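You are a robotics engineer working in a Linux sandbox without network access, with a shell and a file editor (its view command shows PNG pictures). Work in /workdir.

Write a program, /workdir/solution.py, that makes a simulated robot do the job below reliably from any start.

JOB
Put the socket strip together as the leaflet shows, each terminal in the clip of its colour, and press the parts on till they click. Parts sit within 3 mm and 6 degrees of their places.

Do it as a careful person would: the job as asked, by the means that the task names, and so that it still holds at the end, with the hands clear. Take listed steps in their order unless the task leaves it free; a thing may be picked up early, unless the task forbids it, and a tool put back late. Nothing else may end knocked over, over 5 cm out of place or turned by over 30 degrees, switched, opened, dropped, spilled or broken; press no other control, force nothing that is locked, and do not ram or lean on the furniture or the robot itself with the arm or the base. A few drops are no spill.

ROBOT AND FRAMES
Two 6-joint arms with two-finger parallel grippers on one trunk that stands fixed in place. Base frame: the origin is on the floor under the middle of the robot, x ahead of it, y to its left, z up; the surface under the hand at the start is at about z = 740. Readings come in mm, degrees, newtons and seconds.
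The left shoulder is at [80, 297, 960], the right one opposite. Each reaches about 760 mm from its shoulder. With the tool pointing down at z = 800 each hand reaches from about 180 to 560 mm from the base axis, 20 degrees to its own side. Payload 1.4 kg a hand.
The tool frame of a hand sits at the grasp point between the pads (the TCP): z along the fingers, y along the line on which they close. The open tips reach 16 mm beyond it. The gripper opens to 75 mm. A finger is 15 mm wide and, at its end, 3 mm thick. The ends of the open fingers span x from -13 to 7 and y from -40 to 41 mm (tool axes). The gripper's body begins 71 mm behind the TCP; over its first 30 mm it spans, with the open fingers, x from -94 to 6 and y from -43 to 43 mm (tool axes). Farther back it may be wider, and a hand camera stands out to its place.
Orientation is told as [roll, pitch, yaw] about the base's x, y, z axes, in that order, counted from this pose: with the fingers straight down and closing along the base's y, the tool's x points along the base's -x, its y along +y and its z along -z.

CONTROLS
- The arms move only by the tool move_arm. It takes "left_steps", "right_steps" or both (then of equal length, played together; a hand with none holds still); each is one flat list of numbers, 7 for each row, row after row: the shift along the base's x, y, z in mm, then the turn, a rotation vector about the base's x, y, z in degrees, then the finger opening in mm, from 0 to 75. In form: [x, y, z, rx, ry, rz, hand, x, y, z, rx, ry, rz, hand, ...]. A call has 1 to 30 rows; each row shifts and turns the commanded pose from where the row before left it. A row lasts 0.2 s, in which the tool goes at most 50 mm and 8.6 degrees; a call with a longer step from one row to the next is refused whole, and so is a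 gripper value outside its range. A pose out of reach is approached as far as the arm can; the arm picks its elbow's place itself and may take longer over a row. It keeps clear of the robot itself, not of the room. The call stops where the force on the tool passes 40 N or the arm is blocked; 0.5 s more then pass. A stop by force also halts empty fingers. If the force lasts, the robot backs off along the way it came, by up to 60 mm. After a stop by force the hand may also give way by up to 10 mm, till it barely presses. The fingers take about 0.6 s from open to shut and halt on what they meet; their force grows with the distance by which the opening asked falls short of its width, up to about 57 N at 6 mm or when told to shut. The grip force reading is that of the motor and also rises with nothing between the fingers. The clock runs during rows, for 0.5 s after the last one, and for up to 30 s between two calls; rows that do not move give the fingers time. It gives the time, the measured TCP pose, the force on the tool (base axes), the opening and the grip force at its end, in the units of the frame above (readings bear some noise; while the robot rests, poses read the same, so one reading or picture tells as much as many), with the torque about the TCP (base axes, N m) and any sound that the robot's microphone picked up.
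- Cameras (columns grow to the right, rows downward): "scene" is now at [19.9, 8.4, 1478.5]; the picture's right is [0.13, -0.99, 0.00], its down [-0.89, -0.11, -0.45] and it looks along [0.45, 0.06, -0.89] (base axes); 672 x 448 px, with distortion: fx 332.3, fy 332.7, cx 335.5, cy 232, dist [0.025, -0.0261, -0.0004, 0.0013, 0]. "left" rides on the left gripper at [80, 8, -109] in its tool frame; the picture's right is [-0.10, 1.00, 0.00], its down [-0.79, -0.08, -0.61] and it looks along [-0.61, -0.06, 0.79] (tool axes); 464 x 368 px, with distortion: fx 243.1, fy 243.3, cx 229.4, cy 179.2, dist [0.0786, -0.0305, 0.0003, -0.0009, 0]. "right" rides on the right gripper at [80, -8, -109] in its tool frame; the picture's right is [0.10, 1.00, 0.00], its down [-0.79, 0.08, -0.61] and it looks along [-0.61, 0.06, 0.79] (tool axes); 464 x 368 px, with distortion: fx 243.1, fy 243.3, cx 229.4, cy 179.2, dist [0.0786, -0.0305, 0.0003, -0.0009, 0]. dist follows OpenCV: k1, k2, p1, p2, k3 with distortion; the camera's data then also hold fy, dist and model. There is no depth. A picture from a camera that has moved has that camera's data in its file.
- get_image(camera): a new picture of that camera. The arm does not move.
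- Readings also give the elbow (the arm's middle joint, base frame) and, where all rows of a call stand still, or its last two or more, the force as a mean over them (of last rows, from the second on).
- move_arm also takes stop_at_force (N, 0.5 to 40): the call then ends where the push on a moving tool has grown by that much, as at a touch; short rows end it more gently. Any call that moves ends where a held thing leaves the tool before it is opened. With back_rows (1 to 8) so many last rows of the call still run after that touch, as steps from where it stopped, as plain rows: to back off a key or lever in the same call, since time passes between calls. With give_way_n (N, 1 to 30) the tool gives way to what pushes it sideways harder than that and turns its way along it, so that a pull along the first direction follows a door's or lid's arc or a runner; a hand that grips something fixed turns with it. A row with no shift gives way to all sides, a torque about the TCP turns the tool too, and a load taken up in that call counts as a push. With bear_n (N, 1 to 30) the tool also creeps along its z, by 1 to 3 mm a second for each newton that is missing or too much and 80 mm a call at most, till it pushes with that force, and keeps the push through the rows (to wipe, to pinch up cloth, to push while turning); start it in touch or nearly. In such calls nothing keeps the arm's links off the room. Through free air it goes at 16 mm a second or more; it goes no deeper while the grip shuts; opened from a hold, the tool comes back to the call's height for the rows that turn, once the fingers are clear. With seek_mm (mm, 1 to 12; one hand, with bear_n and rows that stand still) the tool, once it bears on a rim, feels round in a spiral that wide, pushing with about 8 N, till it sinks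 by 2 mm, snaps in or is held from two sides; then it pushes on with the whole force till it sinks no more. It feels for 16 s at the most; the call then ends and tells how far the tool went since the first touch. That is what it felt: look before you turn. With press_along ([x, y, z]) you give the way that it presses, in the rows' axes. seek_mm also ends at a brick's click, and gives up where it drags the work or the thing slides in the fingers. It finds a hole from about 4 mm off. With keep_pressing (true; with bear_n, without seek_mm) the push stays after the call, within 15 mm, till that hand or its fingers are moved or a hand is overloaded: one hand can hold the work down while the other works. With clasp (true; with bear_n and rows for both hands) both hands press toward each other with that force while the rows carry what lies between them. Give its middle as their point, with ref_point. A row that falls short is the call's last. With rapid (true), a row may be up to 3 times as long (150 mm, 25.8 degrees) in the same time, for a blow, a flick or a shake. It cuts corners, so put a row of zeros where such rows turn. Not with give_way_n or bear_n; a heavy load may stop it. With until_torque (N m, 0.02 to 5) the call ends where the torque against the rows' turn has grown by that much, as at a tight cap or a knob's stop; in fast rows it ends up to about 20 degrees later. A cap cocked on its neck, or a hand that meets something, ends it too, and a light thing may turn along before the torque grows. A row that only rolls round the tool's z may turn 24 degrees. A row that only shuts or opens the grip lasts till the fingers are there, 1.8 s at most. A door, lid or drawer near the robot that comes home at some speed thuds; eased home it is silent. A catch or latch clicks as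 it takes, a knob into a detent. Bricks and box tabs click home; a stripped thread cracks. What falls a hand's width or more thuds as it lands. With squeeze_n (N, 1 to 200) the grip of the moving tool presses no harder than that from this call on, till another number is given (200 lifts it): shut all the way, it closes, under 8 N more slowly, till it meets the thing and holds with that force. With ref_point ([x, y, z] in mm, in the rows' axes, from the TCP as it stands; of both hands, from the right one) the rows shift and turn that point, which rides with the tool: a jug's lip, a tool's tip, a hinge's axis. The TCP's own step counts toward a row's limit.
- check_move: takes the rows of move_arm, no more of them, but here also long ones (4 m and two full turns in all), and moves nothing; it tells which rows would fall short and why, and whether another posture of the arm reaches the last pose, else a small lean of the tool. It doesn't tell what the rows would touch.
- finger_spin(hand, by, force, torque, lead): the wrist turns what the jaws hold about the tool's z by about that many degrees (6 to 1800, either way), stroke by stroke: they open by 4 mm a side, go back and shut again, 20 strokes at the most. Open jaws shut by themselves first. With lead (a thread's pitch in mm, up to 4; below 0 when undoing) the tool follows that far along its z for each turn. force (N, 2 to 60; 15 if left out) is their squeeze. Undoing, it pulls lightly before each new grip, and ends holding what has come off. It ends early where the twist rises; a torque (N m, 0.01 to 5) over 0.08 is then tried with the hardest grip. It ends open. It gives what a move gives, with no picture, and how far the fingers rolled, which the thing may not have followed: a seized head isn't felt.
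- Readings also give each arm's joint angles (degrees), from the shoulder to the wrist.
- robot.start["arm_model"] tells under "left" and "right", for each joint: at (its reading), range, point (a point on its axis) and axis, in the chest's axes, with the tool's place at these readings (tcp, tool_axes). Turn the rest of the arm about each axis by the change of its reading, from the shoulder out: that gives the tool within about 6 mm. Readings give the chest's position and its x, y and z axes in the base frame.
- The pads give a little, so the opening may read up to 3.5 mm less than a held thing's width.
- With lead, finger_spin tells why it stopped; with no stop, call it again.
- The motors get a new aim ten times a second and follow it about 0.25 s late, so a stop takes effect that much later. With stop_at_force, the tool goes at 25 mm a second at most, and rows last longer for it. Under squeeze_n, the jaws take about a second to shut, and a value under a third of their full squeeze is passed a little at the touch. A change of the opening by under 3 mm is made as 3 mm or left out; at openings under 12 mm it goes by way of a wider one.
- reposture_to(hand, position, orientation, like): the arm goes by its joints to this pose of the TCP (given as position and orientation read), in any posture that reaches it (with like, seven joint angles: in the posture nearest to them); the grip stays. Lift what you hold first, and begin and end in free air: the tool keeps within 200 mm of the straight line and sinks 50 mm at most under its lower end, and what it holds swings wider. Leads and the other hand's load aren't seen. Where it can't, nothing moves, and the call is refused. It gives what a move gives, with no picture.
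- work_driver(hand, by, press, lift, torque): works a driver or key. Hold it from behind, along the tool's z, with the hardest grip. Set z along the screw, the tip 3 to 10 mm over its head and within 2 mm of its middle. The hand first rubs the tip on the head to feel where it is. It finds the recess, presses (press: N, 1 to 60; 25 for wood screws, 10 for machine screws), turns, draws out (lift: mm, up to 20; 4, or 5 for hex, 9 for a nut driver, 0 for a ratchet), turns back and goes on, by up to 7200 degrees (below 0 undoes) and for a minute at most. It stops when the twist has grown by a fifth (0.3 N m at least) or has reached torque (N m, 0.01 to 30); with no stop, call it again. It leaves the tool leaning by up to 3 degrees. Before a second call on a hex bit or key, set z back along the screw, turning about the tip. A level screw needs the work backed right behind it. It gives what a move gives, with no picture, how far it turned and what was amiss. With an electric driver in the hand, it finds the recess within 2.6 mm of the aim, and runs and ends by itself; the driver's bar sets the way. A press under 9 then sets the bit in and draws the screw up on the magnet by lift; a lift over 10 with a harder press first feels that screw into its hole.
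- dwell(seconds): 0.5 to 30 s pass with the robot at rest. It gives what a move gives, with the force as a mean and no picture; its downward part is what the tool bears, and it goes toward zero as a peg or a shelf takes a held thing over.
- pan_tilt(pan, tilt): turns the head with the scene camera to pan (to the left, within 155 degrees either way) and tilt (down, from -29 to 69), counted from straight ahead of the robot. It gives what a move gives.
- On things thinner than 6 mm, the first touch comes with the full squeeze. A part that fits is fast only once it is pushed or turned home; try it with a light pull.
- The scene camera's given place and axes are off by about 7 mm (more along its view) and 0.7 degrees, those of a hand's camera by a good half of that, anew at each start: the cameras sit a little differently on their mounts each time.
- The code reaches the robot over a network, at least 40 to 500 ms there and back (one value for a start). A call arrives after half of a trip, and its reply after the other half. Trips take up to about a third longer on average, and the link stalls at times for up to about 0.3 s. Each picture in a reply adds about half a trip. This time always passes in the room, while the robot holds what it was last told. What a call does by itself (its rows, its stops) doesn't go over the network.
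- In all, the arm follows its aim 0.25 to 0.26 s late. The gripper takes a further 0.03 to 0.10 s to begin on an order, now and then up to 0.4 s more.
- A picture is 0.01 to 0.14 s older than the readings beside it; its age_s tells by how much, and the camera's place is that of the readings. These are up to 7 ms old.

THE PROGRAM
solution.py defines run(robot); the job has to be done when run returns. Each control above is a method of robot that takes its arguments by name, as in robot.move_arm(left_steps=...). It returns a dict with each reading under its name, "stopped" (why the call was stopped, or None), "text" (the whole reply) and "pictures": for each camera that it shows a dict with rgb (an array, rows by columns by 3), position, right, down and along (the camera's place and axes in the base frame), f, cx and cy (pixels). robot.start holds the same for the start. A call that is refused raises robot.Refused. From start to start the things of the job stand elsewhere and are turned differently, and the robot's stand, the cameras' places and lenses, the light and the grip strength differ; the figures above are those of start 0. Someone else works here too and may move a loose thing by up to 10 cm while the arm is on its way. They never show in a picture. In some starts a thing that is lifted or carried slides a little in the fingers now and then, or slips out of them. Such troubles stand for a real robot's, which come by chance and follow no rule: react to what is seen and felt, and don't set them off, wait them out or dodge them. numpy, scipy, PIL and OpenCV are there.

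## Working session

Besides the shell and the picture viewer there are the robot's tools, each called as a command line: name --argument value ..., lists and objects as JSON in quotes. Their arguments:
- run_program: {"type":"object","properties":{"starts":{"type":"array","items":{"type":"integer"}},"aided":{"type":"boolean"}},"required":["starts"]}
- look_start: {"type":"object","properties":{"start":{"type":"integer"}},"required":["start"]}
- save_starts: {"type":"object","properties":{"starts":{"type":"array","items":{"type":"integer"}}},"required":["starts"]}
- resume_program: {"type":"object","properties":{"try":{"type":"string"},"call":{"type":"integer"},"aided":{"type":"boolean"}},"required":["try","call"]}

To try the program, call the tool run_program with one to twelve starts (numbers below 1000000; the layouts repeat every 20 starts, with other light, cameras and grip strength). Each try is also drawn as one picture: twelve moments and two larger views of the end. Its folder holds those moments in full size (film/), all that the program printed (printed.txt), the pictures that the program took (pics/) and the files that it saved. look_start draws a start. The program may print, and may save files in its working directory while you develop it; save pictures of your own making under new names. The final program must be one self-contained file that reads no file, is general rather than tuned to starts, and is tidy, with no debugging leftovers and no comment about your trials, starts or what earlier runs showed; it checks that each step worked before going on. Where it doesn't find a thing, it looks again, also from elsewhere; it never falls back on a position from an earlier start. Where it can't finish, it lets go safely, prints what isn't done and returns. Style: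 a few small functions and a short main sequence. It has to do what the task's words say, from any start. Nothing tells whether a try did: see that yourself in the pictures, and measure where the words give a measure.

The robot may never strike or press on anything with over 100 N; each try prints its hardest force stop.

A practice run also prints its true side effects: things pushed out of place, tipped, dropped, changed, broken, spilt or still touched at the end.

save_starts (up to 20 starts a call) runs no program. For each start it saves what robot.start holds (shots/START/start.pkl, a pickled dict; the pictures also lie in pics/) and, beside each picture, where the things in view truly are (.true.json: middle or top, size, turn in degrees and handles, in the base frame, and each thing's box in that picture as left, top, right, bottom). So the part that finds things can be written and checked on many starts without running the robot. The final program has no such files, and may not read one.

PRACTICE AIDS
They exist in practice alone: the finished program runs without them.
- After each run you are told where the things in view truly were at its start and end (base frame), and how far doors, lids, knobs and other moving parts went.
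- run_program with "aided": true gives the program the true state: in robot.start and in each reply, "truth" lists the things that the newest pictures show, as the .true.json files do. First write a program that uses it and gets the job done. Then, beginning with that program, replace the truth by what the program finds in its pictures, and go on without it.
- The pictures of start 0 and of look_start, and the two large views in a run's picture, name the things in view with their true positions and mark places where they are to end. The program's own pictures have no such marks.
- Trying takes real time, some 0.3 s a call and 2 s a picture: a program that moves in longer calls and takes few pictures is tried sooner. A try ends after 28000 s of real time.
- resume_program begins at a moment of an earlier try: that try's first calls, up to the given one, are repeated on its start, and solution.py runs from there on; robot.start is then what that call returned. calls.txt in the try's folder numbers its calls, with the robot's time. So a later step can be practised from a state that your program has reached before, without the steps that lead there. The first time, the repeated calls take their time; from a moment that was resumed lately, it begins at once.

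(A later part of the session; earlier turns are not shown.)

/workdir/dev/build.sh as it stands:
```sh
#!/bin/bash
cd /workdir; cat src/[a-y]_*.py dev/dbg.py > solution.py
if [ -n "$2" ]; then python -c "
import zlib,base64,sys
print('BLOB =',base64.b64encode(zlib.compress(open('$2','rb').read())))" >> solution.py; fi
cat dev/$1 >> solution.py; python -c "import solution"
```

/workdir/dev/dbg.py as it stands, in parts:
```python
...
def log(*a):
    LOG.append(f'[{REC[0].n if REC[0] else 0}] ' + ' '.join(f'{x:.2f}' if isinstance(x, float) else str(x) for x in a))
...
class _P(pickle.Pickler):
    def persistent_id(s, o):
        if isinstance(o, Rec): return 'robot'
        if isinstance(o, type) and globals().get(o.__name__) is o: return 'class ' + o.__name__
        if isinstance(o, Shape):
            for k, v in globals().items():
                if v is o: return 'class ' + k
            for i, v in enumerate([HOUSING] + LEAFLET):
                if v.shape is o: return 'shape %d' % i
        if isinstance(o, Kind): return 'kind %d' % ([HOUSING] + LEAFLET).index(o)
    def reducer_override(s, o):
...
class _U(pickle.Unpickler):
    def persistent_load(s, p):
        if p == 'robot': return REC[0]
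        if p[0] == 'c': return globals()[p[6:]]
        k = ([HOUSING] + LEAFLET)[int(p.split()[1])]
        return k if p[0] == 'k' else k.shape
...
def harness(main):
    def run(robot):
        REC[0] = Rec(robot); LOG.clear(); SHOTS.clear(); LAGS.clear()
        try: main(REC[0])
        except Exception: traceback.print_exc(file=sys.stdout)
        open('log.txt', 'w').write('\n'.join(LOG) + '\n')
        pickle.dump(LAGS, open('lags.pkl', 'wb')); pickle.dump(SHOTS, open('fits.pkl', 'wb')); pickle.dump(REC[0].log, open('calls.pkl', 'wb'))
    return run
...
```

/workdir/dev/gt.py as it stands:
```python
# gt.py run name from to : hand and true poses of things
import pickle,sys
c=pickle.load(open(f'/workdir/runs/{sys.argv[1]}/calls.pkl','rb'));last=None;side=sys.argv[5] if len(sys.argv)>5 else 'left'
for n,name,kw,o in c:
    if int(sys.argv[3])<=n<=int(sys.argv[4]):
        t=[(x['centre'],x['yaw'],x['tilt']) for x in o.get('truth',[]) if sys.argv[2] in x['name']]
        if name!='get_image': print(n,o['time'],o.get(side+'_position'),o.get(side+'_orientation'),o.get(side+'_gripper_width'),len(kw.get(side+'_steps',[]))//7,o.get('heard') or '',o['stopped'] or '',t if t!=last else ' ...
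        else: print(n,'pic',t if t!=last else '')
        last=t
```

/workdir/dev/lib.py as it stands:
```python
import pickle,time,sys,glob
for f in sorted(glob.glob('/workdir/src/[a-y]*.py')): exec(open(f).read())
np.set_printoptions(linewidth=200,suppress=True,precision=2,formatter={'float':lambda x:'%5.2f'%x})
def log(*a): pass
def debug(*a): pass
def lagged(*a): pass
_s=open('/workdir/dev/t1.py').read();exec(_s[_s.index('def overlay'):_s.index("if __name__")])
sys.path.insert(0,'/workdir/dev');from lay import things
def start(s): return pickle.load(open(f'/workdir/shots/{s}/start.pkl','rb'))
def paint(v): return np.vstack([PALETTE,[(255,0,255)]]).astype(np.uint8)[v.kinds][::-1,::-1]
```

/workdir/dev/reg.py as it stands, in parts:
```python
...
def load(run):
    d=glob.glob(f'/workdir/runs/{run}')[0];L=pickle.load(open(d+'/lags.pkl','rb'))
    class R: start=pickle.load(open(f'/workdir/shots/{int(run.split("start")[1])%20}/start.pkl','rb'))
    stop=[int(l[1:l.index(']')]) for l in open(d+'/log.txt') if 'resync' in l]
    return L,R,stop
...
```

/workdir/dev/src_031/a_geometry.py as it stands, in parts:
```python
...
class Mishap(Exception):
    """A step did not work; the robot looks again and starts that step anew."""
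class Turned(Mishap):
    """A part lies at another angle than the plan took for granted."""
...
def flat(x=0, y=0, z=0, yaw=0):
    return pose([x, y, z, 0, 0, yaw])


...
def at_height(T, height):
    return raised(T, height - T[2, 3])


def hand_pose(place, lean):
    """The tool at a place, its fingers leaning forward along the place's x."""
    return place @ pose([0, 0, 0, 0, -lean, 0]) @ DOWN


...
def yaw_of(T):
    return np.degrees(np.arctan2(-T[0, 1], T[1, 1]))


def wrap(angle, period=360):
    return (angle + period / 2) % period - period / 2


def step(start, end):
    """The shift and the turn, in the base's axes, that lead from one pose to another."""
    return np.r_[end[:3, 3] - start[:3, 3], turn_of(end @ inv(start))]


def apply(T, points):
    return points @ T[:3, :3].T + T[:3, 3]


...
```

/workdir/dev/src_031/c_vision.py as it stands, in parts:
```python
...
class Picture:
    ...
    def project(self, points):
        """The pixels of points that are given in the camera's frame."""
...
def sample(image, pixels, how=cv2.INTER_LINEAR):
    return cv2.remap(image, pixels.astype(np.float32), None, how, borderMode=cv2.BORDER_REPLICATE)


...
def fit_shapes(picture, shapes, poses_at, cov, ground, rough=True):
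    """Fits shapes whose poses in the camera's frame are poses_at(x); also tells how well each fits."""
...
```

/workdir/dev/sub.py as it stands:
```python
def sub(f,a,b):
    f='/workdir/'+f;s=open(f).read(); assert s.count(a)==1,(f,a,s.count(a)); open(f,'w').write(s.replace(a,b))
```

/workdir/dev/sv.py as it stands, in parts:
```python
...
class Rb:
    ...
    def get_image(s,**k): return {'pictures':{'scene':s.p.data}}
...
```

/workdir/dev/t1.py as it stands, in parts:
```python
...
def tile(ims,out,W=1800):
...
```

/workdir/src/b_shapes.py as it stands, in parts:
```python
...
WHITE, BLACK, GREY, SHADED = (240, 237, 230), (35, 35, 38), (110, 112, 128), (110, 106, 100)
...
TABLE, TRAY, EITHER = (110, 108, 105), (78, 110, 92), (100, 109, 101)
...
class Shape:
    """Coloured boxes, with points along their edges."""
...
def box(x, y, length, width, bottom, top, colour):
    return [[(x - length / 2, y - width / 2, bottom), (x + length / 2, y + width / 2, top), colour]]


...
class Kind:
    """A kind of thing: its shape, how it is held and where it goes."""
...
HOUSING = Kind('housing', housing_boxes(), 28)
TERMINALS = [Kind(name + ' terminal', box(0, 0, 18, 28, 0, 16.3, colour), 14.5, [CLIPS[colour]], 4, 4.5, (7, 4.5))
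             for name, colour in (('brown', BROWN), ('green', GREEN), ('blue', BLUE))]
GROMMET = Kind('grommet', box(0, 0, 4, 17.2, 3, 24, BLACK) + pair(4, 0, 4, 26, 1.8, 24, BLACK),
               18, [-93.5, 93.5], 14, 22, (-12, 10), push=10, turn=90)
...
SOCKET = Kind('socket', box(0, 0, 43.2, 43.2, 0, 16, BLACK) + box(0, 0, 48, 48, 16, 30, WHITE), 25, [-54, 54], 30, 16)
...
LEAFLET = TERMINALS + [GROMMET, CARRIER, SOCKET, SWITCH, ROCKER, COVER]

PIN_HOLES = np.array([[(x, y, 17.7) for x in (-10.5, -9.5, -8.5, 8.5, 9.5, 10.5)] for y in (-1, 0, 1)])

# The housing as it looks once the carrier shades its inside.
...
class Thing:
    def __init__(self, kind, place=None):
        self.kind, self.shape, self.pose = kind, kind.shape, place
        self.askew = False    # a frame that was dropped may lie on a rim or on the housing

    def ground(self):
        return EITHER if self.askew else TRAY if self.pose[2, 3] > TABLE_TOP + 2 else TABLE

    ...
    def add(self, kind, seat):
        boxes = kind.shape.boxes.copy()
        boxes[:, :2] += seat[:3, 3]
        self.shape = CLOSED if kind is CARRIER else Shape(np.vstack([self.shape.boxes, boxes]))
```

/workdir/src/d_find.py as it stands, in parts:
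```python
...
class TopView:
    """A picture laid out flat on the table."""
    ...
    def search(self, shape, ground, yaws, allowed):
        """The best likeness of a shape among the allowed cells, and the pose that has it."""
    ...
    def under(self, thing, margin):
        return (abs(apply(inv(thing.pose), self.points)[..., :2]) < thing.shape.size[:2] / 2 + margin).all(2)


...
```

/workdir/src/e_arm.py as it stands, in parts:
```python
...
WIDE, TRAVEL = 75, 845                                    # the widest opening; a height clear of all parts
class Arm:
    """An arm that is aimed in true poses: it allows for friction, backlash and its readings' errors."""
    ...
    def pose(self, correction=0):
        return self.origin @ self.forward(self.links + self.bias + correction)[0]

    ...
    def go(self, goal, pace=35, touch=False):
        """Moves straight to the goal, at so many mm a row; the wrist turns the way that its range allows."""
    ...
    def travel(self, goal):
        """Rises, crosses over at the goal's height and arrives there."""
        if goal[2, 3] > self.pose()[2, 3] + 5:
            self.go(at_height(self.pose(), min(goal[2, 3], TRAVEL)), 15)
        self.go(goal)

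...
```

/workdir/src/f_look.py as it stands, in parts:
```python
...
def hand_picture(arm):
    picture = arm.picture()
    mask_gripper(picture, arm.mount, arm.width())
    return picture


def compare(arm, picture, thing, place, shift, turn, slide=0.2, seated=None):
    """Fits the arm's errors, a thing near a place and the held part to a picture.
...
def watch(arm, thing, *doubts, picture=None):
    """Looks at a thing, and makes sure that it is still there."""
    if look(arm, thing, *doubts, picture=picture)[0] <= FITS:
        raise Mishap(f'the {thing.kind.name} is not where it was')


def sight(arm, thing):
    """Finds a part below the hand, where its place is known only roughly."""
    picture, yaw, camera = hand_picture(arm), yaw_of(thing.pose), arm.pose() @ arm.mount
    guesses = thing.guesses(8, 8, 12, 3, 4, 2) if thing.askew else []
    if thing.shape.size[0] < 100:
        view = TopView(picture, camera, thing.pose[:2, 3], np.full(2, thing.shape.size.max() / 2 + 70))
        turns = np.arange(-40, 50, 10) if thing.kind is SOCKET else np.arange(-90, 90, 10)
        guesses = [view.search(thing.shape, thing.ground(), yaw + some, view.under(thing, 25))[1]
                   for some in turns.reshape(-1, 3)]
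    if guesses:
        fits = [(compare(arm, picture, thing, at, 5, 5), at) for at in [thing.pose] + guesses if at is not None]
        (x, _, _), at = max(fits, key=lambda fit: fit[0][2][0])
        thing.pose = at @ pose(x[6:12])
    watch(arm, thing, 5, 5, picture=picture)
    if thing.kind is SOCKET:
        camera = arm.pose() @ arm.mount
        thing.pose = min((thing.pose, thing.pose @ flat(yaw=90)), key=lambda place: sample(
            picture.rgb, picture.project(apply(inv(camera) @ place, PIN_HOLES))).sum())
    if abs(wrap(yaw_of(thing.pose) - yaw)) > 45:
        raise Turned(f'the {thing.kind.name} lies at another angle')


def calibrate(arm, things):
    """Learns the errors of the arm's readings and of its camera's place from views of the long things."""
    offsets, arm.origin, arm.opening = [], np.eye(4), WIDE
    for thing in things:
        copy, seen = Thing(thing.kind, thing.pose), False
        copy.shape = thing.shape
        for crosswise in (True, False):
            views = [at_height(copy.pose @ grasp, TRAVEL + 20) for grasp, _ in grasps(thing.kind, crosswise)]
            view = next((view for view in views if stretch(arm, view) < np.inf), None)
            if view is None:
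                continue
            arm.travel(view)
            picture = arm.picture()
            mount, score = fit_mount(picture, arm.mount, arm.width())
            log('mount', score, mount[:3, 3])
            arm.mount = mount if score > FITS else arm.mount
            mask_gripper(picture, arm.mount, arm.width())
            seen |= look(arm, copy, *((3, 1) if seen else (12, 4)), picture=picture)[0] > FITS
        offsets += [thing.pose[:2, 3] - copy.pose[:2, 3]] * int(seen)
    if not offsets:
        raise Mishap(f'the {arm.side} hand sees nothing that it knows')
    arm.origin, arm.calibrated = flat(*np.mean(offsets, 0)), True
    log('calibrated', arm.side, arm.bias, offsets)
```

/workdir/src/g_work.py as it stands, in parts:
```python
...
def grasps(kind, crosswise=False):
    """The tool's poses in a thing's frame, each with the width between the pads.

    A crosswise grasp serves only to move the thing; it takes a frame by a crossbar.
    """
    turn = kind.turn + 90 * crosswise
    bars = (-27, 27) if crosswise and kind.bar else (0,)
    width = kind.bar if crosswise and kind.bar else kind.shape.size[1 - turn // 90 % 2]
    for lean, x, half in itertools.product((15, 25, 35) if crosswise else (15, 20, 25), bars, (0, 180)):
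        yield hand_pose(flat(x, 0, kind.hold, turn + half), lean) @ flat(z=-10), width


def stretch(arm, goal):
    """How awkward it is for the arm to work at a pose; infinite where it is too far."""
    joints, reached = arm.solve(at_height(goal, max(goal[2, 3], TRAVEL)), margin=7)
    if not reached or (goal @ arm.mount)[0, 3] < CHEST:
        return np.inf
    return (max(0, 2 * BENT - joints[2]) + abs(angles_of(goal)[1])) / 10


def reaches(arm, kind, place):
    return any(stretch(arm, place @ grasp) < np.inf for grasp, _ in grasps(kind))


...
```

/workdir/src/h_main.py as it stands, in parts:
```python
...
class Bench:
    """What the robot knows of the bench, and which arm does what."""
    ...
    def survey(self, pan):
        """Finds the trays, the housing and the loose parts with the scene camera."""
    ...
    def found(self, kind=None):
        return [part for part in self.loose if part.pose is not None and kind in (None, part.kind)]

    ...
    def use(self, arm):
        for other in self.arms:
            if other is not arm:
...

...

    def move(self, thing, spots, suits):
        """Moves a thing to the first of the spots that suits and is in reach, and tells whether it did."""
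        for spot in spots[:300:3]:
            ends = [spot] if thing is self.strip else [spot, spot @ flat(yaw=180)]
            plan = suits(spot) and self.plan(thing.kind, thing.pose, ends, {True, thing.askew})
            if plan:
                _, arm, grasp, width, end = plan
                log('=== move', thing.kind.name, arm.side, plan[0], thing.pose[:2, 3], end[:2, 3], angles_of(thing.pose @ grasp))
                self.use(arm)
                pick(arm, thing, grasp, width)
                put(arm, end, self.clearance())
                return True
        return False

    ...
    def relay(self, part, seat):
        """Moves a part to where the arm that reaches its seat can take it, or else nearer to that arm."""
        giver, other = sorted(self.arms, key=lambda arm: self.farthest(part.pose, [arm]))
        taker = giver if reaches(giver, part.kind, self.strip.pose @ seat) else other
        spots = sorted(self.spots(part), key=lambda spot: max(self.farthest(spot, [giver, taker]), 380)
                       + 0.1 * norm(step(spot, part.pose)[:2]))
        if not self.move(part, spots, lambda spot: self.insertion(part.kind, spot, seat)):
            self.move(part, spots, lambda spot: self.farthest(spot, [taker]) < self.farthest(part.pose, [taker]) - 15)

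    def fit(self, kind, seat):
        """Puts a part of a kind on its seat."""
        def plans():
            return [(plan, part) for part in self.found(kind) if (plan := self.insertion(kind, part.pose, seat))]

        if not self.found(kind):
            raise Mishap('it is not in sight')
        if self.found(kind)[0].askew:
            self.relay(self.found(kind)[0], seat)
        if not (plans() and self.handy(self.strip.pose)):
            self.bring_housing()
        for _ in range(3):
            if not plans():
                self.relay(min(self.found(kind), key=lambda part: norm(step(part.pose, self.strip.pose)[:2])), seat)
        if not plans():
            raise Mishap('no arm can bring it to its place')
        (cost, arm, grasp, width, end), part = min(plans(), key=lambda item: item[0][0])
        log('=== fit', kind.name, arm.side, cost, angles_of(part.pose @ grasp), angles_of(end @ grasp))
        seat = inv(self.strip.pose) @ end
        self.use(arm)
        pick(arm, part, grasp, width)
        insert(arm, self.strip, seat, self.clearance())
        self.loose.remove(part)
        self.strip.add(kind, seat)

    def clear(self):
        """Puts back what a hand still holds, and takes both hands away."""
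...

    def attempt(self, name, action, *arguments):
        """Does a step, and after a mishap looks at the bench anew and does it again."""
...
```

```bash
cd /workdir; ls runs/035_start39 runs/035_start39/pics | head -80; sed -n '/checkpoint 4/,$p' runs/035_start39/log.txt | cut -c1-220 | head -50; python dev/gt.py 035_start39 grommet 140 152 | cut -c1-260
```

```text
runs/035_start39:
calls.pkl
calls.txt
ck_0_0.pkl
ck_0_25.pkl
ck_1_55.pkl
ck_2_84.pkl
ck_3_113.pkl
ck_4_142.pkl
film
film.png
fits.pkl
lags.pkl
log.txt
pics
printed.txt
solution.py

runs/035_start39/pics:
000_left.json
000_left.png
000_right.json
000_right.png
000_scene.json
000_scene.png
005_scene.json
005_scene.png
008_left.json
008_left.png
010_left.json
010_left.png
013_left.json
013_left.png
015_left.json
015_left.png
018_left.json
018_left.png
020_left.json
020_left.png
023_left.json
023_left.png
037_left.json
037_left.png
039_left.json
039_left.png
042_left.json
042_left.png
047_left.json
047_left.png
049_left.json
049_left.png
058_left.json
058_left.png
065_left.json
065_left.png
070_left.json
070_left.png
073_left.json
073_left.png
075_left.json
075_left.png
077_left.json
077_left.png
083_left.json
083_left.png
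085_left.json
085_left.png
093_left.json
093_left.png
100_left.json
100_left.png
105_left.json
105_left.png
107_left.json
107_left.png
110_left.json
110_left.png
112_left.json
112_left.png
117_left.json
[142] checkpoint 4
[142] === fit grommet left 3.00 [ -0. -15.  -0.] [ -0.   -15.    -0.93]
[144]    fit 67 grommet [ 0.04 -0.    0.1   0.02 -0.01  0.17 -2.28  2.91  0.   -0.    0.   -4.14] score [0.87] [64.]
[144]    fit 68 grommet [-0.13 -0.01 -0.01 -0.   -0.    0.03 -0.15  1.36 -0.   -0.   -0.   -2.94] score [0.52] [61.]
[144]    fit 69 grommet [-0.04  0.01  0.01 -0.   -0.01 -0.24  0.09  2.56  0.   -0.   -0.   12.64] score [0.33] [59.]
[144]    fit 70 grommet [-0.03  0.01  0.06  0.01 -0.02 -0.05 -0.23  2.73  0.   -0.    0.    5.43] score [0.88] [64.]
[144]    fit 71 grommet [-0.19 -0.03  0.02  0.01  0.03 -0.1   2.66  2.35 -0.   -0.   -0.    3.5 ] score [0.48] [53.]
[144]    fit 72 grommet [-0.16 -0.03  0.08  0.02  0.03  0.19  1.26  2.65  0.    0.    0.   -9.79] score [0.4] [59.]
[144]    fit 73 grommet [-0.08  0.01 -0.07 -0.01 -0.01 -0.08 -0.8  -2.99 -0.    0.    0.    1.12] score [0.3] [56.]
[144]    fit 74 grommet [-0.02  0.02  0.02 -0.   -0.02  0.03  0.01  0.48  0.   -0.    0.    0.21] score [0.88] [64.]
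[146]    fit 75 grommet [-0.26  0.01 -0.05 -0.02  0.01 -0.11  0.91  0.04  0.   -0.    0.    0.19] score [0.] [66.]
[146]    fit 76 grommet [-0.17  0.1   0.18  0.08  0.03  0.04  0.   32.21  0.   -0.    0.   -0.12] score [0.06] [65.]
[146] MISHAP grommet the grommet is not where it was
[150] survey housing 0.76 [350.   106.42 740.  ] -90.00
[150] survey cover 0.86 [ 505.38 -149.55  744.  ] -96.00
[150] survey rocker 0.97 [330.78 -93.64 744.  ] -90.00
[150] survey rocker 0.97 [ 323.4 -174.9  744. ] -90.00
[150] survey switch 0.91 [ 408.12 -142.8   744.  ] -105.00
[150] survey socket 0.74 [415.46 -60.35 744.  ] -90.00
[150] survey socket 0.67 [ 401.08 -221.22  744.  ] -90.00
[150] survey carrier 0.58 [490.8  472.97 744.  ] -96.00
[150] survey grommet 0.85 [374.23 473.91 744.  ] -105.00
[150] === fit grommet left 3.00 [ -0. -15. -15.] [ -0. -15.  -0.]
[152]    fit 77 grommet [ 0.29 -0.06  0.07  0.05 -0.01  0.   -5.87  0.3  -0.    0.   -0.    7.12] score [0.35] [56.]
[152]    fit 78 grommet [ 0.05 -0.   -0.   -0.    0.01 -0.22 -0.91 -0.08  0.    0.    0.   10.01] score [0.61] [57.]
[152]    fit 79 grommet [ 0.06  0.01  0.04  0.    0.    0.2  -0.6  -2.46  0.    0.   -0.   -8.35] score [0.33] [56.]
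[152]    fit 80 grommet [-0.04  0.02 -0.03 -0.03  0.    0.1   1.6  -0.9   0.    0.   -0.   -8.  ] score [0.35] [72.]
[152]    fit 81 grommet [-0.16  0.02  0.01 -0.    0.02  0.08  1.94  0.7   0.   -0.    0.   -5.  ] score [0.37] [53.]
[152]    fit 82 grommet [ 0.03 -0.04  0.03  0.02  0.03 -0.02 -0.12  2.11 -0.   -0.   -0.    2.37] score [0.39] [71.]
[152]    fit 83 grommet [-0.1  -0.05  0.04  0.02  0.03  0.21  1.02  1.73 -0.   -0.   -0.   -8.87] score [0.33] [70.]
[152]    fit 84 grommet [ 0.15 -0.02  0.02  0.01  0.01  0.01  0.05 -2.66 -0.    0.    0.    1.48] score [0.39] [57.]
[152]    fit 85 grommet [ 0.06  0.    0.01  0.    0.01 -0.04  0.3  -3.41  0.    0.    0.    1.3 ] score [0.45] [58.]
[152] MISHAP grommet the grommet is not where it was
[156] survey housing 0.76 [350.   106.42 740.  ] -90.00
[156] survey cover 0.87 [ 505.38 -149.55  744.  ] -96.00
[156] survey rocker 0.97 [330.78 -93.64 744.  ] -90.00
[156] survey rocker 0.97 [ 323.4 -174.9  744. ] -90.00
[156] survey switch 0.91 [ 406.04 -140.6   744.  ] -90.00
[156] survey socket 0.74 [415.46 -60.36 744.  ] -90.00
[156] survey socket 0.67 [ 400.73 -220.91  744.  ] -105.00
[156] survey carrier 0.58 [490.8  472.97 744.  ] -96.00
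[156] survey grommet 0.85 [374.23 473.91 744.  ] -105.00
[156] === fit grommet left 3.00 [ -0. -15. -15.] [ -0. -15.  -0.]
[158]    fit 86 grommet [ 0.27 -0.01  0.1   0.05 -0.01 -0.03 -5.82  1.44  0.    0.   -0.    9.97] score [0.37] [56.]
[158]    fit 87 grommet [ 0.07  0.03  0.   -0.01 -0.   -0.24 -0.59 -0.08  0.    0.   -0.   10.57] score [0.63] [59.]
[158]    fit 88 grommet [ 0.05  0.01 -0.05 -0.02 -0.01 -0.2   1.56  0.6  -0.    0.   -0.    7.47] score [0.39] [70.]
[158]    fit 89 grommet [-0.05  0.03 -0.   -0.01  0.    0.11  0.91 -0.37  0.    0.   -0.   -7.27] score [0.38] [72.]
[158]    fit 90 grommet [-0.13  0.   -0.01 -0.    0.01  0.09  1.68 -0.34  0.    0.    0.   -5.97] score [0.37] [55.]
[158]    fit 91 grommet [-0.03 -0.04  0.04  0.02  0.01  0.16 -0.09  1.74 -0.    0.    0.   -5.7 ] score [0.4] [72.]
[158]    fit 92 grommet [-0.1  -0.01  0.05  0.02  0.03  0.01  2.64  0.96  0.   -0.   -0.    0.66] score [0.32] [56.]
140 308.6 [353.9, 197.8, 808.5] [0.3, -15.5, 0.8] 17.1 7   [([354.0, 199.0, 766.0], -89.0, 0), ([391.0, 431.0, 756.0], -93.0, 0)]
141 310.2 [354.1, 197.5, 846.2] [0.2, -15.5, 0.8] 17.1 5   
142 pic 
143 316.1 [381.8, 431.1, 842.6] [0.0, -14.5, 1.2] 36.1 10   
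144 pic 
145 320.4 [387.2, 433.0, 793.8] [-0.3, -14.8, -3.3] 27.0 7   [([354.0, 199.0, 766.0], -89.0, 0), ([390.0, 483.0, 750.0], -160.0, 90)]
146 pic 
147 323.2 [388.4, 433.1, 843.8] [-0.3, -14.9, -3.4] 27.0 7   
148 325.7 [246.6, 465.7, 953.1] [0.2, 0.3, 0.8] 27.0 9   
149 326.8 [246.6, 465.8, 953.2] [0.3, 0.3, 0.7] 27.0 0   
150 pic 
151 350.3 [376.0, 474.4, 841.8] [-0.7, -14.2, -14.5] 36.1 8   
152 pic 
```

```bash
cd /workdir; python - <<'E'
import pickle
c=pickle.load(open('runs/035_start39/calls.pkl','rb'))
for n,name,kw,o in c:
    if n in (146,147,148,149,150,151,152) and o.get('truth'):
        for t in o['truth']:
            if 'grommet' in t['name']: print(n,t)
E
cat dev/fv.py; sed -n '/def overlay/,/__name__/p' dev/t1.py
```

```text
146 {'name': 'cable grommet', 'centre': [354.0, 199.0, 766.0], 'size': [12.0, 26.0, 24.0], 'yaw': -89.0, 'tilt': 0, 'foot_top_z': [754.0, 778.0]}
146 {'name': 'cable grommet', 'centre': [390.0, 483.0, 750.0], 'size': [12.0, 26.0, 24.0], 'yaw': -160.0, 'tilt': 90, 'foot_top_z': [744.0, 756.0]}
147 {'name': 'cable grommet', 'centre': [354.0, 199.0, 766.0], 'size': [12.0, 26.0, 24.0], 'yaw': -89.0, 'tilt': 0, 'foot_top_z': [754.0, 778.0]}
147 {'name': 'cable grommet', 'centre': [390.0, 483.0, 750.0], 'size': [12.0, 26.0, 24.0], 'yaw': -160.0, 'tilt': 90, 'foot_top_z': [744.0, 756.0]}
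148 {'name': 'cable grommet', 'centre': [354.0, 199.0, 766.0], 'size': [12.0, 26.0, 24.0], 'yaw': -89.0, 'tilt': 0, 'foot_top_z': [754.0, 778.0]}
148 {'name': 'cable grommet', 'centre': [390.0, 483.0, 750.0], 'size': [12.0, 26.0, 24.0], 'yaw': -160.0, 'tilt': 90, 'foot_top_z': [744.0, 756.0]}
149 {'name': 'cable grommet', 'centre': [354.0, 199.0, 766.0], 'size': [12.0, 26.0, 24.0], 'yaw': -89.0, 'tilt': 0, 'foot_top_z': [754.0, 778.0]}
149 {'name': 'cable grommet', 'centre': [390.0, 483.0, 750.0], 'size': [12.0, 26.0, 24.0], 'yaw': -160.0, 'tilt': 90, 'foot_top_z': [744.0, 756.0]}
150 {'name': 'cable grommet', 'centre': [354.0, 199.0, 766.0], 'size': [12.0, 26.0, 24.0], 'yaw': -89.0, 'tilt': 0, 'foot_top_z': [754.0, 778.0]}
150 {'name': 'cable grommet', 'centre': [390.0, 483.0, 750.0], 'size': [12.0, 26.0, 24.0], 'yaw': -160.0, 'tilt': 90, 'foot_top_z': [744.0, 756.0]}
151 {'name': 'cable grommet', 'centre': [354.0, 199.0, 766.0], 'size': [12.0, 26.0, 24.0], 'yaw': -89.0, 'tilt': 0, 'foot_top_z': [754.0, 778.0]}
151 {'name': 'cable grommet', 'centre': [390.0, 483.0, 750.0], 'size': [12.0, 26.0, 24.0], 'yaw': -160.0, 'tilt': 90, 'foot_top_z': [744.0, 756.0]}
152 {'name': 'cable grommet', 'centre': [354.0, 199.0, 766.0], 'size': [12.0, 26.0, 24.0], 'yaw': -89.0, 'tilt': 0, 'foot_top_z': [754.0, 778.0]}
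152 {'name': 'cable grommet', 'centre': [390.0, 483.0, 750.0], 'size': [12.0, 26.0, 24.0], 'yaw': -160.0, 'tilt': 90, 'foot_top_z': [744.0, 756.0]}
# fv.py run scale idx... : found (green) / missed (red) edge points at the stored poses
import sys
a=sys.argv[1:];exec(open('/workdir/dev/lib.py').read())
F=pickle.load(open(glob.glob(f'/workdir/runs/{a[0]}*')[0]+'/fits.pkl','rb'));sc=float(a[1]);ims=[]
for k in a[2:]:
    k,_,only=k.partition(':')
    n,name,d,mask,boxes,poses,g=F[int(k)];p=Picture(d);p.mask=mask;S=[Shape(b) for b in boxes]
    idx,nr,ch,w=shape_edges(p,S,poses,g);uv=p.project(np.vstack([apply(T,s.points) for s,T in zip(S,poses)]))[idx]
    off,cl=find_edges(p,uv,nr,ch,1.5);im=cv2.resize(np.ascontiguousarray(d['rgb']),None,fx=sc,fy=sc,interpolation=cv2.INTER_CUBIC)
    im=np.clip(im*(110/np.median(im))**0.7,0,255).astype(np.uint8)
    for (u,v),c,o,q in zip(uv,ch,off,cl):
        if c.any(): cv2.circle(im,(int(round((u+.5)*sc-.5)),int(round((v+.5)*sc-.5))),1,(255,0,0) if q<=.2 else (255,255,0) if abs(o)>.8 else (0,255,0),-1)
    if only: uv=uv[idx>=len(S[0].points)]
    lo=np.maximum((uv.min(0)-12)*sc,0).astype(int);hi=((uv.max(0)+12)*sc).astype(int);ims.append(im[lo[1]:hi[1],lo[0]:hi[0]][::-1,::-1]);print(k,'grain',p.grain)
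tile(ims,'/workdir/pics/m0.png',1500)
def overlay(p,shapes,poses,ground,scale=3,pad=12,rot=True):
    idx,n,ch,w=shape_edges(p,shapes,poses,ground);uv=p.project(np.vstack([apply(T,s.points) for s,T in zip(shapes,poses)]))[idx]
    im=cv2.resize(np.ascontiguousarray(p.data['rgb']),None,fx=scale,fy=scale,interpolation=cv2.INTER_CUBIC)
    for (u,v),c in zip(uv,ch): cv2.circle(im,(int(round((u+.5)*scale-.5)),int(round((v+.5)*scale-.5))),1,(255,255,0) if c.any() else (255,0,255),-1)
    if len(uv) and pad is not None:
        a=np.maximum((uv.min(0)-pad)*scale,0).astype(int);b=((uv.max(0)+pad)*scale).astype(int);im=im[a[1]:b[1],a[0]:b[0]]
    return im[::-1,::-1] if rot else im
def tile(ims,out,W=1800):
    rows=[[]];x=0
    for im in ims:
        if x+im.shape[1]>W and rows[-1]: rows.append([]);x=0
        rows[-1].append(im);x+=im.shape[1]
    H=sum(max(i.shape[0] for i in r) for r in rows);W=max(sum(i.shape[1] for i in r) for r in rows);o=np.zeros((H,W,3),np.uint8);y=0
    for r in rows:
        x=0
        for im in r: o[y:y+im.shape[0],x:x+im.shape[1]]=im;x+=im.shape[1]
        y+=max(i.shape[0] for i in r)
    cv2.imwrite(out,o[...,::-1])
if __name__=='__main__':
```

```bash
cd /workdir; cat > dev/lg.py <<'E'
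exec(open('/workdir/dev/lib.py').read())
F=pickle.load(open('runs/035_start39/fits.pkl','rb'))
ims=[];seen=set()
for n,name,d,mask,boxes,poses,g in F:
    if name=='grommet' and n not in seen and (n>=144 or n<125):
        seen.add(n);p=Picture(d)
        c=p.project(apply(poses[0],np.array([[0,0,12.]])))[0]
        if n==146: c=p.project(apply(inv(p.pose),np.array([[390,483,750.]])))[0]
        u,v=c.round().astype(int);h=42
        im=np.pad(d['rgb'],((h,h),(h,h),(0,0)))[v:v+2*h,u:u+2*h]
        im=cv2.resize(im,None,fx=4,fy=4,interpolation=cv2.INTER_CUBIC)
        im=np.clip(255*(im/255.)**0.6,0,255).astype(np.uint8)[::-1,::-1].copy()
        cv2.putText(im,str(n),(5,20),0,.6,(255,255,0),1);ims.append(im)
tile(ims[:8],'pics/m0.png',1400)
E
python dev/lg.py
```

```text
(no output)
```

View /workdir/pics/m0.png

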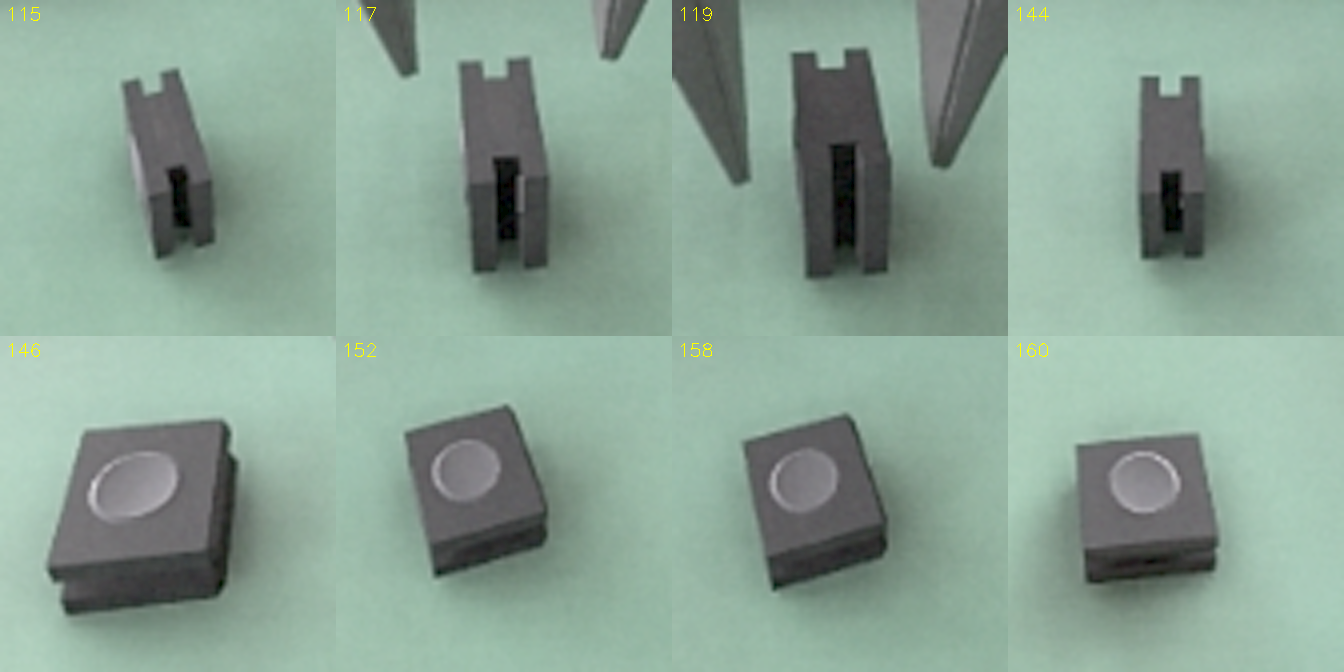

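```bash
cd /workdir; cat > dev/lg2.py <<'E'
exec(open('/workdir/dev/lib.py').read())
F=pickle.load(open('runs/035_start39/fits.pkl','rb'))
LY=Shape(box(0,0,24,26,0,4,BLACK)+box(0,0,24,26,8,12,BLACK)+box(0,0,18,17.2,4,8,BLACK))
ims=[];seen=set()
for n,name,d,mask,boxes,poses,g in F:
    if name=='grommet' and n not in seen and n>=146 and len(ims)<6:
        seen.add(n);p=Picture(d);p.mask=mask
        best=None
        T0=poses[0] if n>146 else inv(p.pose)@flat(390,483,744,-90)
        for yaw in range(0,90,10):
          for dx in (-6,0,6):
            at=T0@flat(dx,0,0,yaw)
            x,cov,fo,ex=fit_shapes(p,[LY],lambda x:[at@pose(x)],np.diag([8,8,2,1,1,8])**2.,TRAY)
            s=fo[0]/(ex[0]+3)
            if best is None or s>best[0]: best=s,at@pose(x),x
        s,T,x=best;print(n,s,x,yaw_of(p.pose@T))
        g=np.stack(np.meshgrid(np.arange(-18,18,.125),-np.arange(-18,18,.125),[12]),-1)[:,:,0]
        im=sample(p.rgb,p.project(apply(T,g)),cv2.INTER_CUBIC)
        im=np.clip(255*(np.maximum(im,0)/255.)**0.6,0,255).astype(np.uint8).copy()
        for v in (-12,-6,0,6,12):
            k=int((v+18)*8);im[k,::4]=(255,255,0);im[::4,k]=(255,255,0)
        cv2.putText(im,str(n),(5,20),0,.6,(255,0,0),1);ims.append(im)
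tile(ims,'pics/m0.png',900)
E
python dev/lg2.py
```

```text
146 0.7797020955963606 [ 4.43 -1.44  0.47 -0.13  0.36 -2.43] -92.43276162941937
152 0.8636974491501423 [ 7.05  4.07  0.05  0.09  0.26 -44.64] -91.81596704294917
158 0.8660163384455455 [ 3.83  5.50 -0.60 -0.05  0.17 -18.03] -92.38926505516048
160 0.8584624825050579 [-4.09 -0.05 -0.58  0.05 -0.45  8.83] -92.63922577940431
162 0.8556070674023095 [ 1.47  5.69 -0.46  0.02  0.12 -0.58] -92.53221504941017
164 0.8735506914202207 [-3.85 -10.18 -0.32  0.36 -0.35 40.80] -93.83263775913616
```

View /workdir/pics/m0.png

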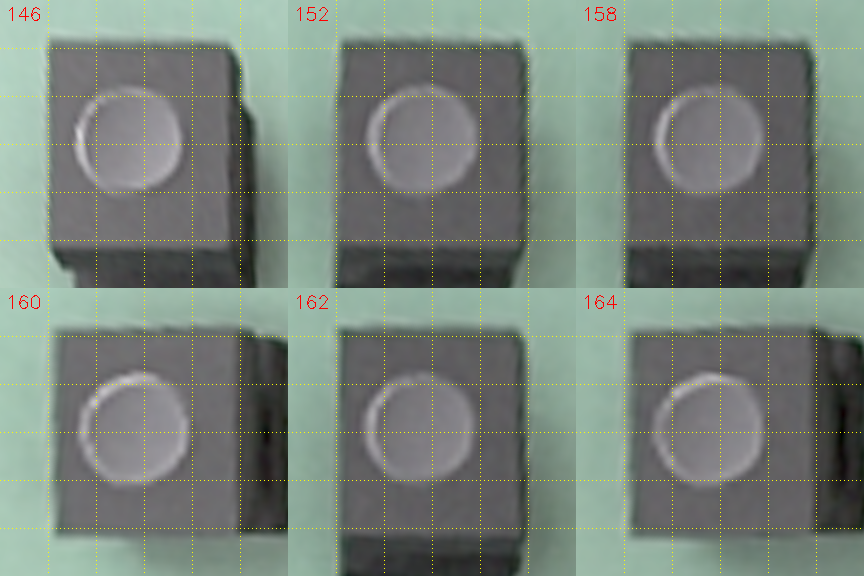

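```bash
cd /workdir; cp -r src dev/src_035; cat > dev/tp.py <<'E'
exec(open('/workdir/dev/lib.py').read())
class R: pass
r=R();r.start=start(700000)
a=Arm(r,'left');print(a.limits)
P=[]
for s in range(700000,700020):
    import json
    j=json.load(open(glob.glob(f'shots/{s}/pics/*scene*.true.json')[0]))
    j=j if isinstance(j,list) else j.get('things',j)
    P+=[t['centre'][:2] for t in j if 'grommet' in t['name']]
P=np.array(P);print(P.min(0),P.max(0))
g=hand_pose(flat(-8,0,11),40)@flat(z=-10)
for x,y in ((330,350),(330,500),(400,300),(400,430),(400,560),(480,350),(480,500),(540,430)):
    print(x,y,'pick',''.join('.' if stretch(a,flat(x,y,744,yaw)@g)==np.inf else '#' for yaw in range(-180,180,15)),
      'put',''.join('.' if stretch(a,hand_pose(flat(x,y,764,yaw),-40)@flat(z=-10))==np.inf else '#' for yaw in range(-180,180,15)))
E
python dev/tp.py
```

```text
[[-148.00 173.00]
 [-88.00 118.00]
 [34.00 175.00]
 [-88.00 88.00]
 [ 2.00 178.00]
 [-118.00 118.00]]
[324.00 201.00] [519.00 521.00]
330 350 pick .......####....####..... put ....######......######..
330 500 pick .........##....######... put ......#####........#####
400 300 pick ......#############..... put ....####.........####...
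400 430 pick ........############.... put .....####..........####.
400 560 pick .........############... put .......###..........###.
480 350 pick .......############..... put .....###..........###...
480 500 pick ........############.... put ......##............##..
540 430 pick ........###########..... put .....##.............##..
```

```bash
cd /workdir; python - <<'E'
exec(open('dev/sub.py').read())
sub('src/b_shapes.py',"""PIN_HOLES = np.array([[(x, y, 17.7) for x in (-10.5, -9.5, -8.5, 8.5, 9.5, 10.5)] for y in (-1, 0, 1)])
""","""# A grommet that lies on its face, with its foot toward x, and how it is set down so that it rocks upright.
TOPPLED = Kind('toppled grommet', box(0, 0, 24, 26, 0, 4, BLACK) + box(0, 0, 18, 17.2, 4, 8, BLACK)
               + box(0, 0, 24, 26, 8, 12, BLACK), 11)
STANDING = pose([-6, 0, 11.5, 0, 80, 0])

# The marks that show how a square part is turned: a socket's dark holes and a toppled grommet's light disc.
PIN_HOLES = np.array([[(x, y, 17.7) for x in (-10.5, -9.5, -8.5, 8.5, 9.5, 10.5)] for y in (-1, 0, 1)])
DISC = np.array([[(6 * np.cos(angle) - 2, 6 * np.sin(angle), 12) for angle in np.radians(range(0, 360, 15))]])
""")
sub('src/f_look.py',open('src/f_look.py').read().split('def sight(arm, thing):')[1].split('def calibrate')[0].join(['def sight(arm, thing):','']),
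'''def locate(arm, picture, thing):
    """Searches round a thing's supposed place, takes the pose that fits best, and gives its score."""
    guesses = thing.guesses(8, 8, 12, 3, 4, 2) if thing.askew else []
    if thing.shape.size[0] < 100:
        view = TopView(picture, arm.pose() @ arm.mount, thing.pose[:2, 3], np.full(2, thing.shape.size.max() / 2 + 70))
        turns = np.arange(-40, 50, 10) if thing.kind in (SOCKET, TOPPLED) else np.arange(-90, 90, 10)
        guesses = [view.search(thing.shape, thing.ground(), yaw_of(thing.pose) + some, view.under(thing, 25))[1]
                   for some in turns.reshape(-1, 3)]
    fits = [(compare(arm, picture, thing, at, 5, 5), at) for at in [thing.pose] + guesses if at is not None]
    (x, _, scores), at = max(fits, key=lambda fit: fit[0][2][0])
    thing.pose = at @ pose(x[6:12]) if guesses else at
    return scores[0]


def sight(arm, thing):
    """Finds a part below the hand, where its place is known only roughly."""
    def brightness(marks, place):
        return sample(picture.rgb, picture.project(apply(inv(arm.pose() @ arm.mount) @ place, marks))).sum()

    picture, kind, yaw = hand_picture(arm), thing.kind, yaw_of(thing.pose)
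    score = locate(arm, picture, thing)
    if kind in (GROMMET, TOPPLED) and score < 0.75:
        other = Thing(GROMMET if kind is TOPPLED else TOPPLED, thing.pose)
        if locate(arm, picture, other) > max(score + 0.1, 0.6):
            thing.become(other.kind, other.pose)
    watch(arm, thing, 5, 5, picture=picture)
    turned = [thing.pose @ flat(yaw=angle) for angle in (0, 90, 180, 270)]
    if thing.kind is SOCKET:
        thing.pose = min(turned[:2], key=lambda place: brightness(PIN_HOLES, place))
    if thing.kind is TOPPLED:
        thing.pose = max(turned, key=lambda place: brightness(DISC, place))
    if thing.kind is not kind or abs(wrap(yaw_of(thing.pose) - yaw)) > 45:
        raise Turned(f'the {thing.kind.name} lies at another angle')


''')
sub('src/b_shapes.py',"""        self.kind, self.shape, self.pose = kind, kind.shape, place
        self.askew = False    # a frame that was dropped may lie on a rim or on the housing
""","""        self.become(kind, place)
        self.askew = False    # a frame that was dropped may lie on a rim or on the housing

    def become(self, kind, place):
        self.kind, self.shape, self.pose = kind, kind.shape, place
""")
sub('src/g_work.py',"""    turn = kind.turn + 90 * crosswise
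    bars = (-27, 27) if crosswise and kind.bar else (0,)
    width = kind.bar if crosswise and kind.bar else kind.shape.size[1 - turn // 90 % 2]
    for lean, x, half in itertools.product((15, 25, 35) if crosswise else (15, 20, 25), bars, (0, 180)):
""","""    turn = kind.turn + 90 * crosswise
    bars = (-27, 27) if crosswise and kind.bar else (0,)
    width = kind.bar if crosswise and kind.bar else kind.shape.size[1 - turn // 90 % 2]
    ways = itertools.product((15, 25, 35) if crosswise else (15, 20, 25), bars, (0, 180))
    for lean, x, half in [(40, -8, 0)] if kind is TOPPLED and not crosswise else ways:
""")
sub('src/h_main.py','''    def move(self, thing, spots, suits):
        """Moves a thing to the first of the spots that suits and is in reach, and tells whether it did."""
        for spot in spots[:300:3]:
            ends = [spot] if thing is self.strip else [spot, spot @ flat(yaw=180)]
            plan = suits(spot) and self.plan(thing.kind, thing.pose, ends, {True, thing.askew})
''','''    def move(self, thing, spots, suits=lambda spot: True, crosswise=None):
        """Moves a thing to the first of the spots that suits and is in reach, and tells whether it did."""
        for spot in spots[:300:3]:
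            ends = [spot] if thing.kind in (HOUSING, TOPPLED) else [spot, spot @ flat(yaw=180)]
            plan = suits(spot) and self.plan(thing.kind, thing.pose, ends, crosswise or {True, thing.askew})
''')
sub('src/h_main.py','''    def fit(self, kind, seat):
''','''    def stand_up(self, part):
        """Sets a toppled grommet on its foot; where no hand can get behind it, it is first turned round."""
        def roomy(spot):
            return all(norm(step(spot @ flat(90), other.pose)[:2]) > 65 + other.shape.size.max() / 2
                       for other in self.found() + [self.strip] if other.shape.size[2] > 20)

        spots = sorted(self.spots(part), key=lambda spot: norm(step(spot, part.pose)[:2]))
        if not any(reaches(arm, TOPPLED, part.pose) for arm in self.arms):
            self.move(part, [spot @ flat(yaw=120) for spot in spots], crosswise=[True])
        spots = filter(roomy, (spot @ flat(yaw=turn) for spot in spots for turn in (210, 30)))
        if self.move(part, [spot @ STANDING for spot in spots], crosswise=[False]):
            part.become(GROMMET, part.pose @ inv(STANDING))

    def fit(self, kind, seat):
''')
sub('src/h_main.py','''        if not self.found(kind):
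            raise Mishap('it is not in sight')
''','''        for part in self.found(TOPPLED):
            self.stand_up(part)
        if not self.found(kind):
            raise Mishap('it is not in sight')
''')
sub('src/h_main.py','''        taker = giver if reaches(giver, part.kind, self.strip.pose @ seat) else other
''','''        taker = next((arm for arm in (giver, other) if reaches(arm, part.kind, self.strip.pose @ seat)), None)
        if taker is None:
            raise Mishap('no arm reaches its place')
''')
sub('dev/dbg.py',"""            for i, v in enumerate([HOUSING] + LEAFLET):""","""            for i, v in enumerate([HOUSING] + LEAFLET + [TOPPLED]):""")
sub('dev/dbg.py',"""'kind %d' % ([HOUSING] + LEAFLET).index(o)""","""'kind %d' % ([HOUSING] + LEAFLET + [TOPPLED]).index(o)""")
sub('dev/dbg.py',"""k = ([HOUSING] + LEAFLET)[int""","""k = ([HOUSING] + LEAFLET + [TOPPLED])[int""")
E
cat dev/x9.py; sed -n '/^def locate/,/^def calibrate/p' src/f_look.py | head -5
```

```text
# drop tests: the carrier is let go on its way, found again and brought back
def run(robot):
    b = Bench(robot); b.survey(5); b.outdated = False
    part = b.found(CARRIER)[0]; home = part.pose; rng = np.random.default_rng(int(abs(home[1, 3]) * 100))
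    for other in b.found():
        if other.kind in TERMINALS + [GROMMET]: pass
    def truth(tag):
        t = [t for t in robot.get_image(camera='scene')['truth'] if 'carrier' in t['name']]
        log('TRUTH', tag, *[(x['centre'], x['yaw'], x['tilt'], x['foot_top_z']) for x in t], 'est', part.pose[:3, 3], yaw_of(part.pose), turn_of(inv(flat(yaw=yaw_of(part.pose))) @ part.pose))
    def drop():
        if part.askew: b.relay(part, CARRIER.seats[0]); truth('relaid')
        plan = b.insertion(CARRIER, part.pose, CARRIER.seats[0]) or b.plan(CARRIER, part.pose, [b.strip.pose, part.pose], (False, True))
        _, arm, grasp, width, end = plan
        log('=== pick', arm.side, angles_of(part.pose @ grasp))
        b.use(arm); pick(arm, part, grasp, width)
        arm.go(raised(arm.pose(), 50), 15)
        truth('lifted')
        t = rng.uniform(0.15, 0.8)
        a = home
        place = flat(*(a[:2, 3] * (1 - t) + b.strip.pose[:2, 3] * t + rng.normal(size=2) * 10), 744, yaw_of(part.pose) * 0.5 + yaw_of(end) * 0.5 + rng.normal() * 20)
        if stretch(arm, place @ grasp) == np.inf: place = flat(*place[:3, 3], yaw_of(part.pose))
        carry(arm, place, b.clearance())
        arm.held = None; arm.grip(width + 8)
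        part.pose, part.askew = at_height(arm.pose() @ arm.in_hand, 744), True
        arm.go(raised(arm.pose(), 25), 8)
        b.clear()
        truth('dropped')
    for i in range(5):
        ok = b.attempt('drop', drop)
        log('RESULT', i, ok)
        if not ok: break
        b.outdated = True
_attempt = Bench.attempt
def attempt(self, name, action, *arguments):
    for pan in (5, 5, 20):
        try:
            if self.outdated: self.survey(pan)
            self.outdated = False; action(*arguments); return True
        except (Mishap, self.robot.Refused) as mishap:
            self.outdated = not isinstance(mishap, Turned); log('MISHAP', name, mishap)
    return False
Bench.attempt = attempt
run = harness(run)
def locate(arm, picture, thing):
    """Searches round a thing's supposed place, takes the pose that fits best, and gives its score."""
    guesses = thing.guesses(8, 8, 12, 3, 4, 2) if thing.askew else []
    if thing.shape.size[0] < 100:
        view = TopView(picture, arm.pose() @ arm.mount, thing.pose[:2, 3], np.full(2, thing.shape.size.max() / 2 + 70))
```

```bash
cd /workdir; python - <<'E'
exec(open('dev/sub.py').read())
sub('src/f_look.py',"    thing.pose = at @ pose(x[6:12]) if guesses else at\n","    thing.pose = at @ pose(x[6:12])\n")
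E
cat > dev/x10.py <<'E'
# topple tests: a grommet is knocked over, found again and stood up
def run(robot):
    b = Bench(robot); b.survey(5); b.outdated = False
    rng = np.random.default_rng(int(abs(b.found(GROMMET)[0].pose[1, 3]) * 100))
    def truth(tag):
        t = [t for t in robot.get_image(camera='left')['truth'] if 'grommet' in t['name']]
        log('TRUTH', tag, *[(x['centre'], x['yaw'], x['tilt']) for x in t], 'est', *[(p.kind.name[0], p.pose[:2, 3].round(), round(yaw_of(p.pose))) for p in b.found(GROMMET) + b.found(TOPPLED)])
    def clear_terminal(kind): b.fit(kind, kind.seats[0])
    where = [b.found(GROMMET)[rng.integers(2)].pose]
    def target(): return min(b.found(GROMMET) + b.found(TOPPLED), key=lambda p: norm(step(p.pose, where[0])[:2]))
    def knock():
        part = target()
        _, arm, grasp, width, end = b.plan(GROMMET, part.pose, [part.pose])
        b.use(arm); arm.opening = WIDE
        arm.travel(at_height(part.pose @ grasp, TRAVEL)); sight(arm, part)
        s = rng.choice([-1, 1]); arm.opening = 60
        at = lambda x, z: part.pose @ flat(s * x, 0, z) @ grasp
        arm.go(at(5, 30), 12); watch(arm, part, 2, 2); arm.go(at(5, 8), 6); arm.go(at(42, 8), 10, touch=True); arm.go(at(42, 70), 15)
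        truth('knocked'); where[0] = part.pose; b.clear()
    def recover():
        for part in b.found(TOPPLED):
            b.stand_up(part); where[0] = part.pose; truth('stood')
        part = target()
        spots = b.spots(part); rng.shuffle(spots); spots = [s @ flat(yaw=rng.normal() * 25) for s in spots if s[1, 3] > 280 and s[2, 3] > 742]
        assert b.move(part, spots, crosswise=[False])
        where[0] = part.pose; truth('moved')
    for kind in TERMINALS: b.attempt('terminal', clear_terminal, kind)
    for i in range(4):
        ok = b.attempt('knock', knock); b.outdated = True
        ok = ok and b.attempt('recover', recover)
        log('RESULT', i, ok)
        if not ok: break
run = harness(run)
E
dev/build.sh x10.py
```

```text
(no output)
```

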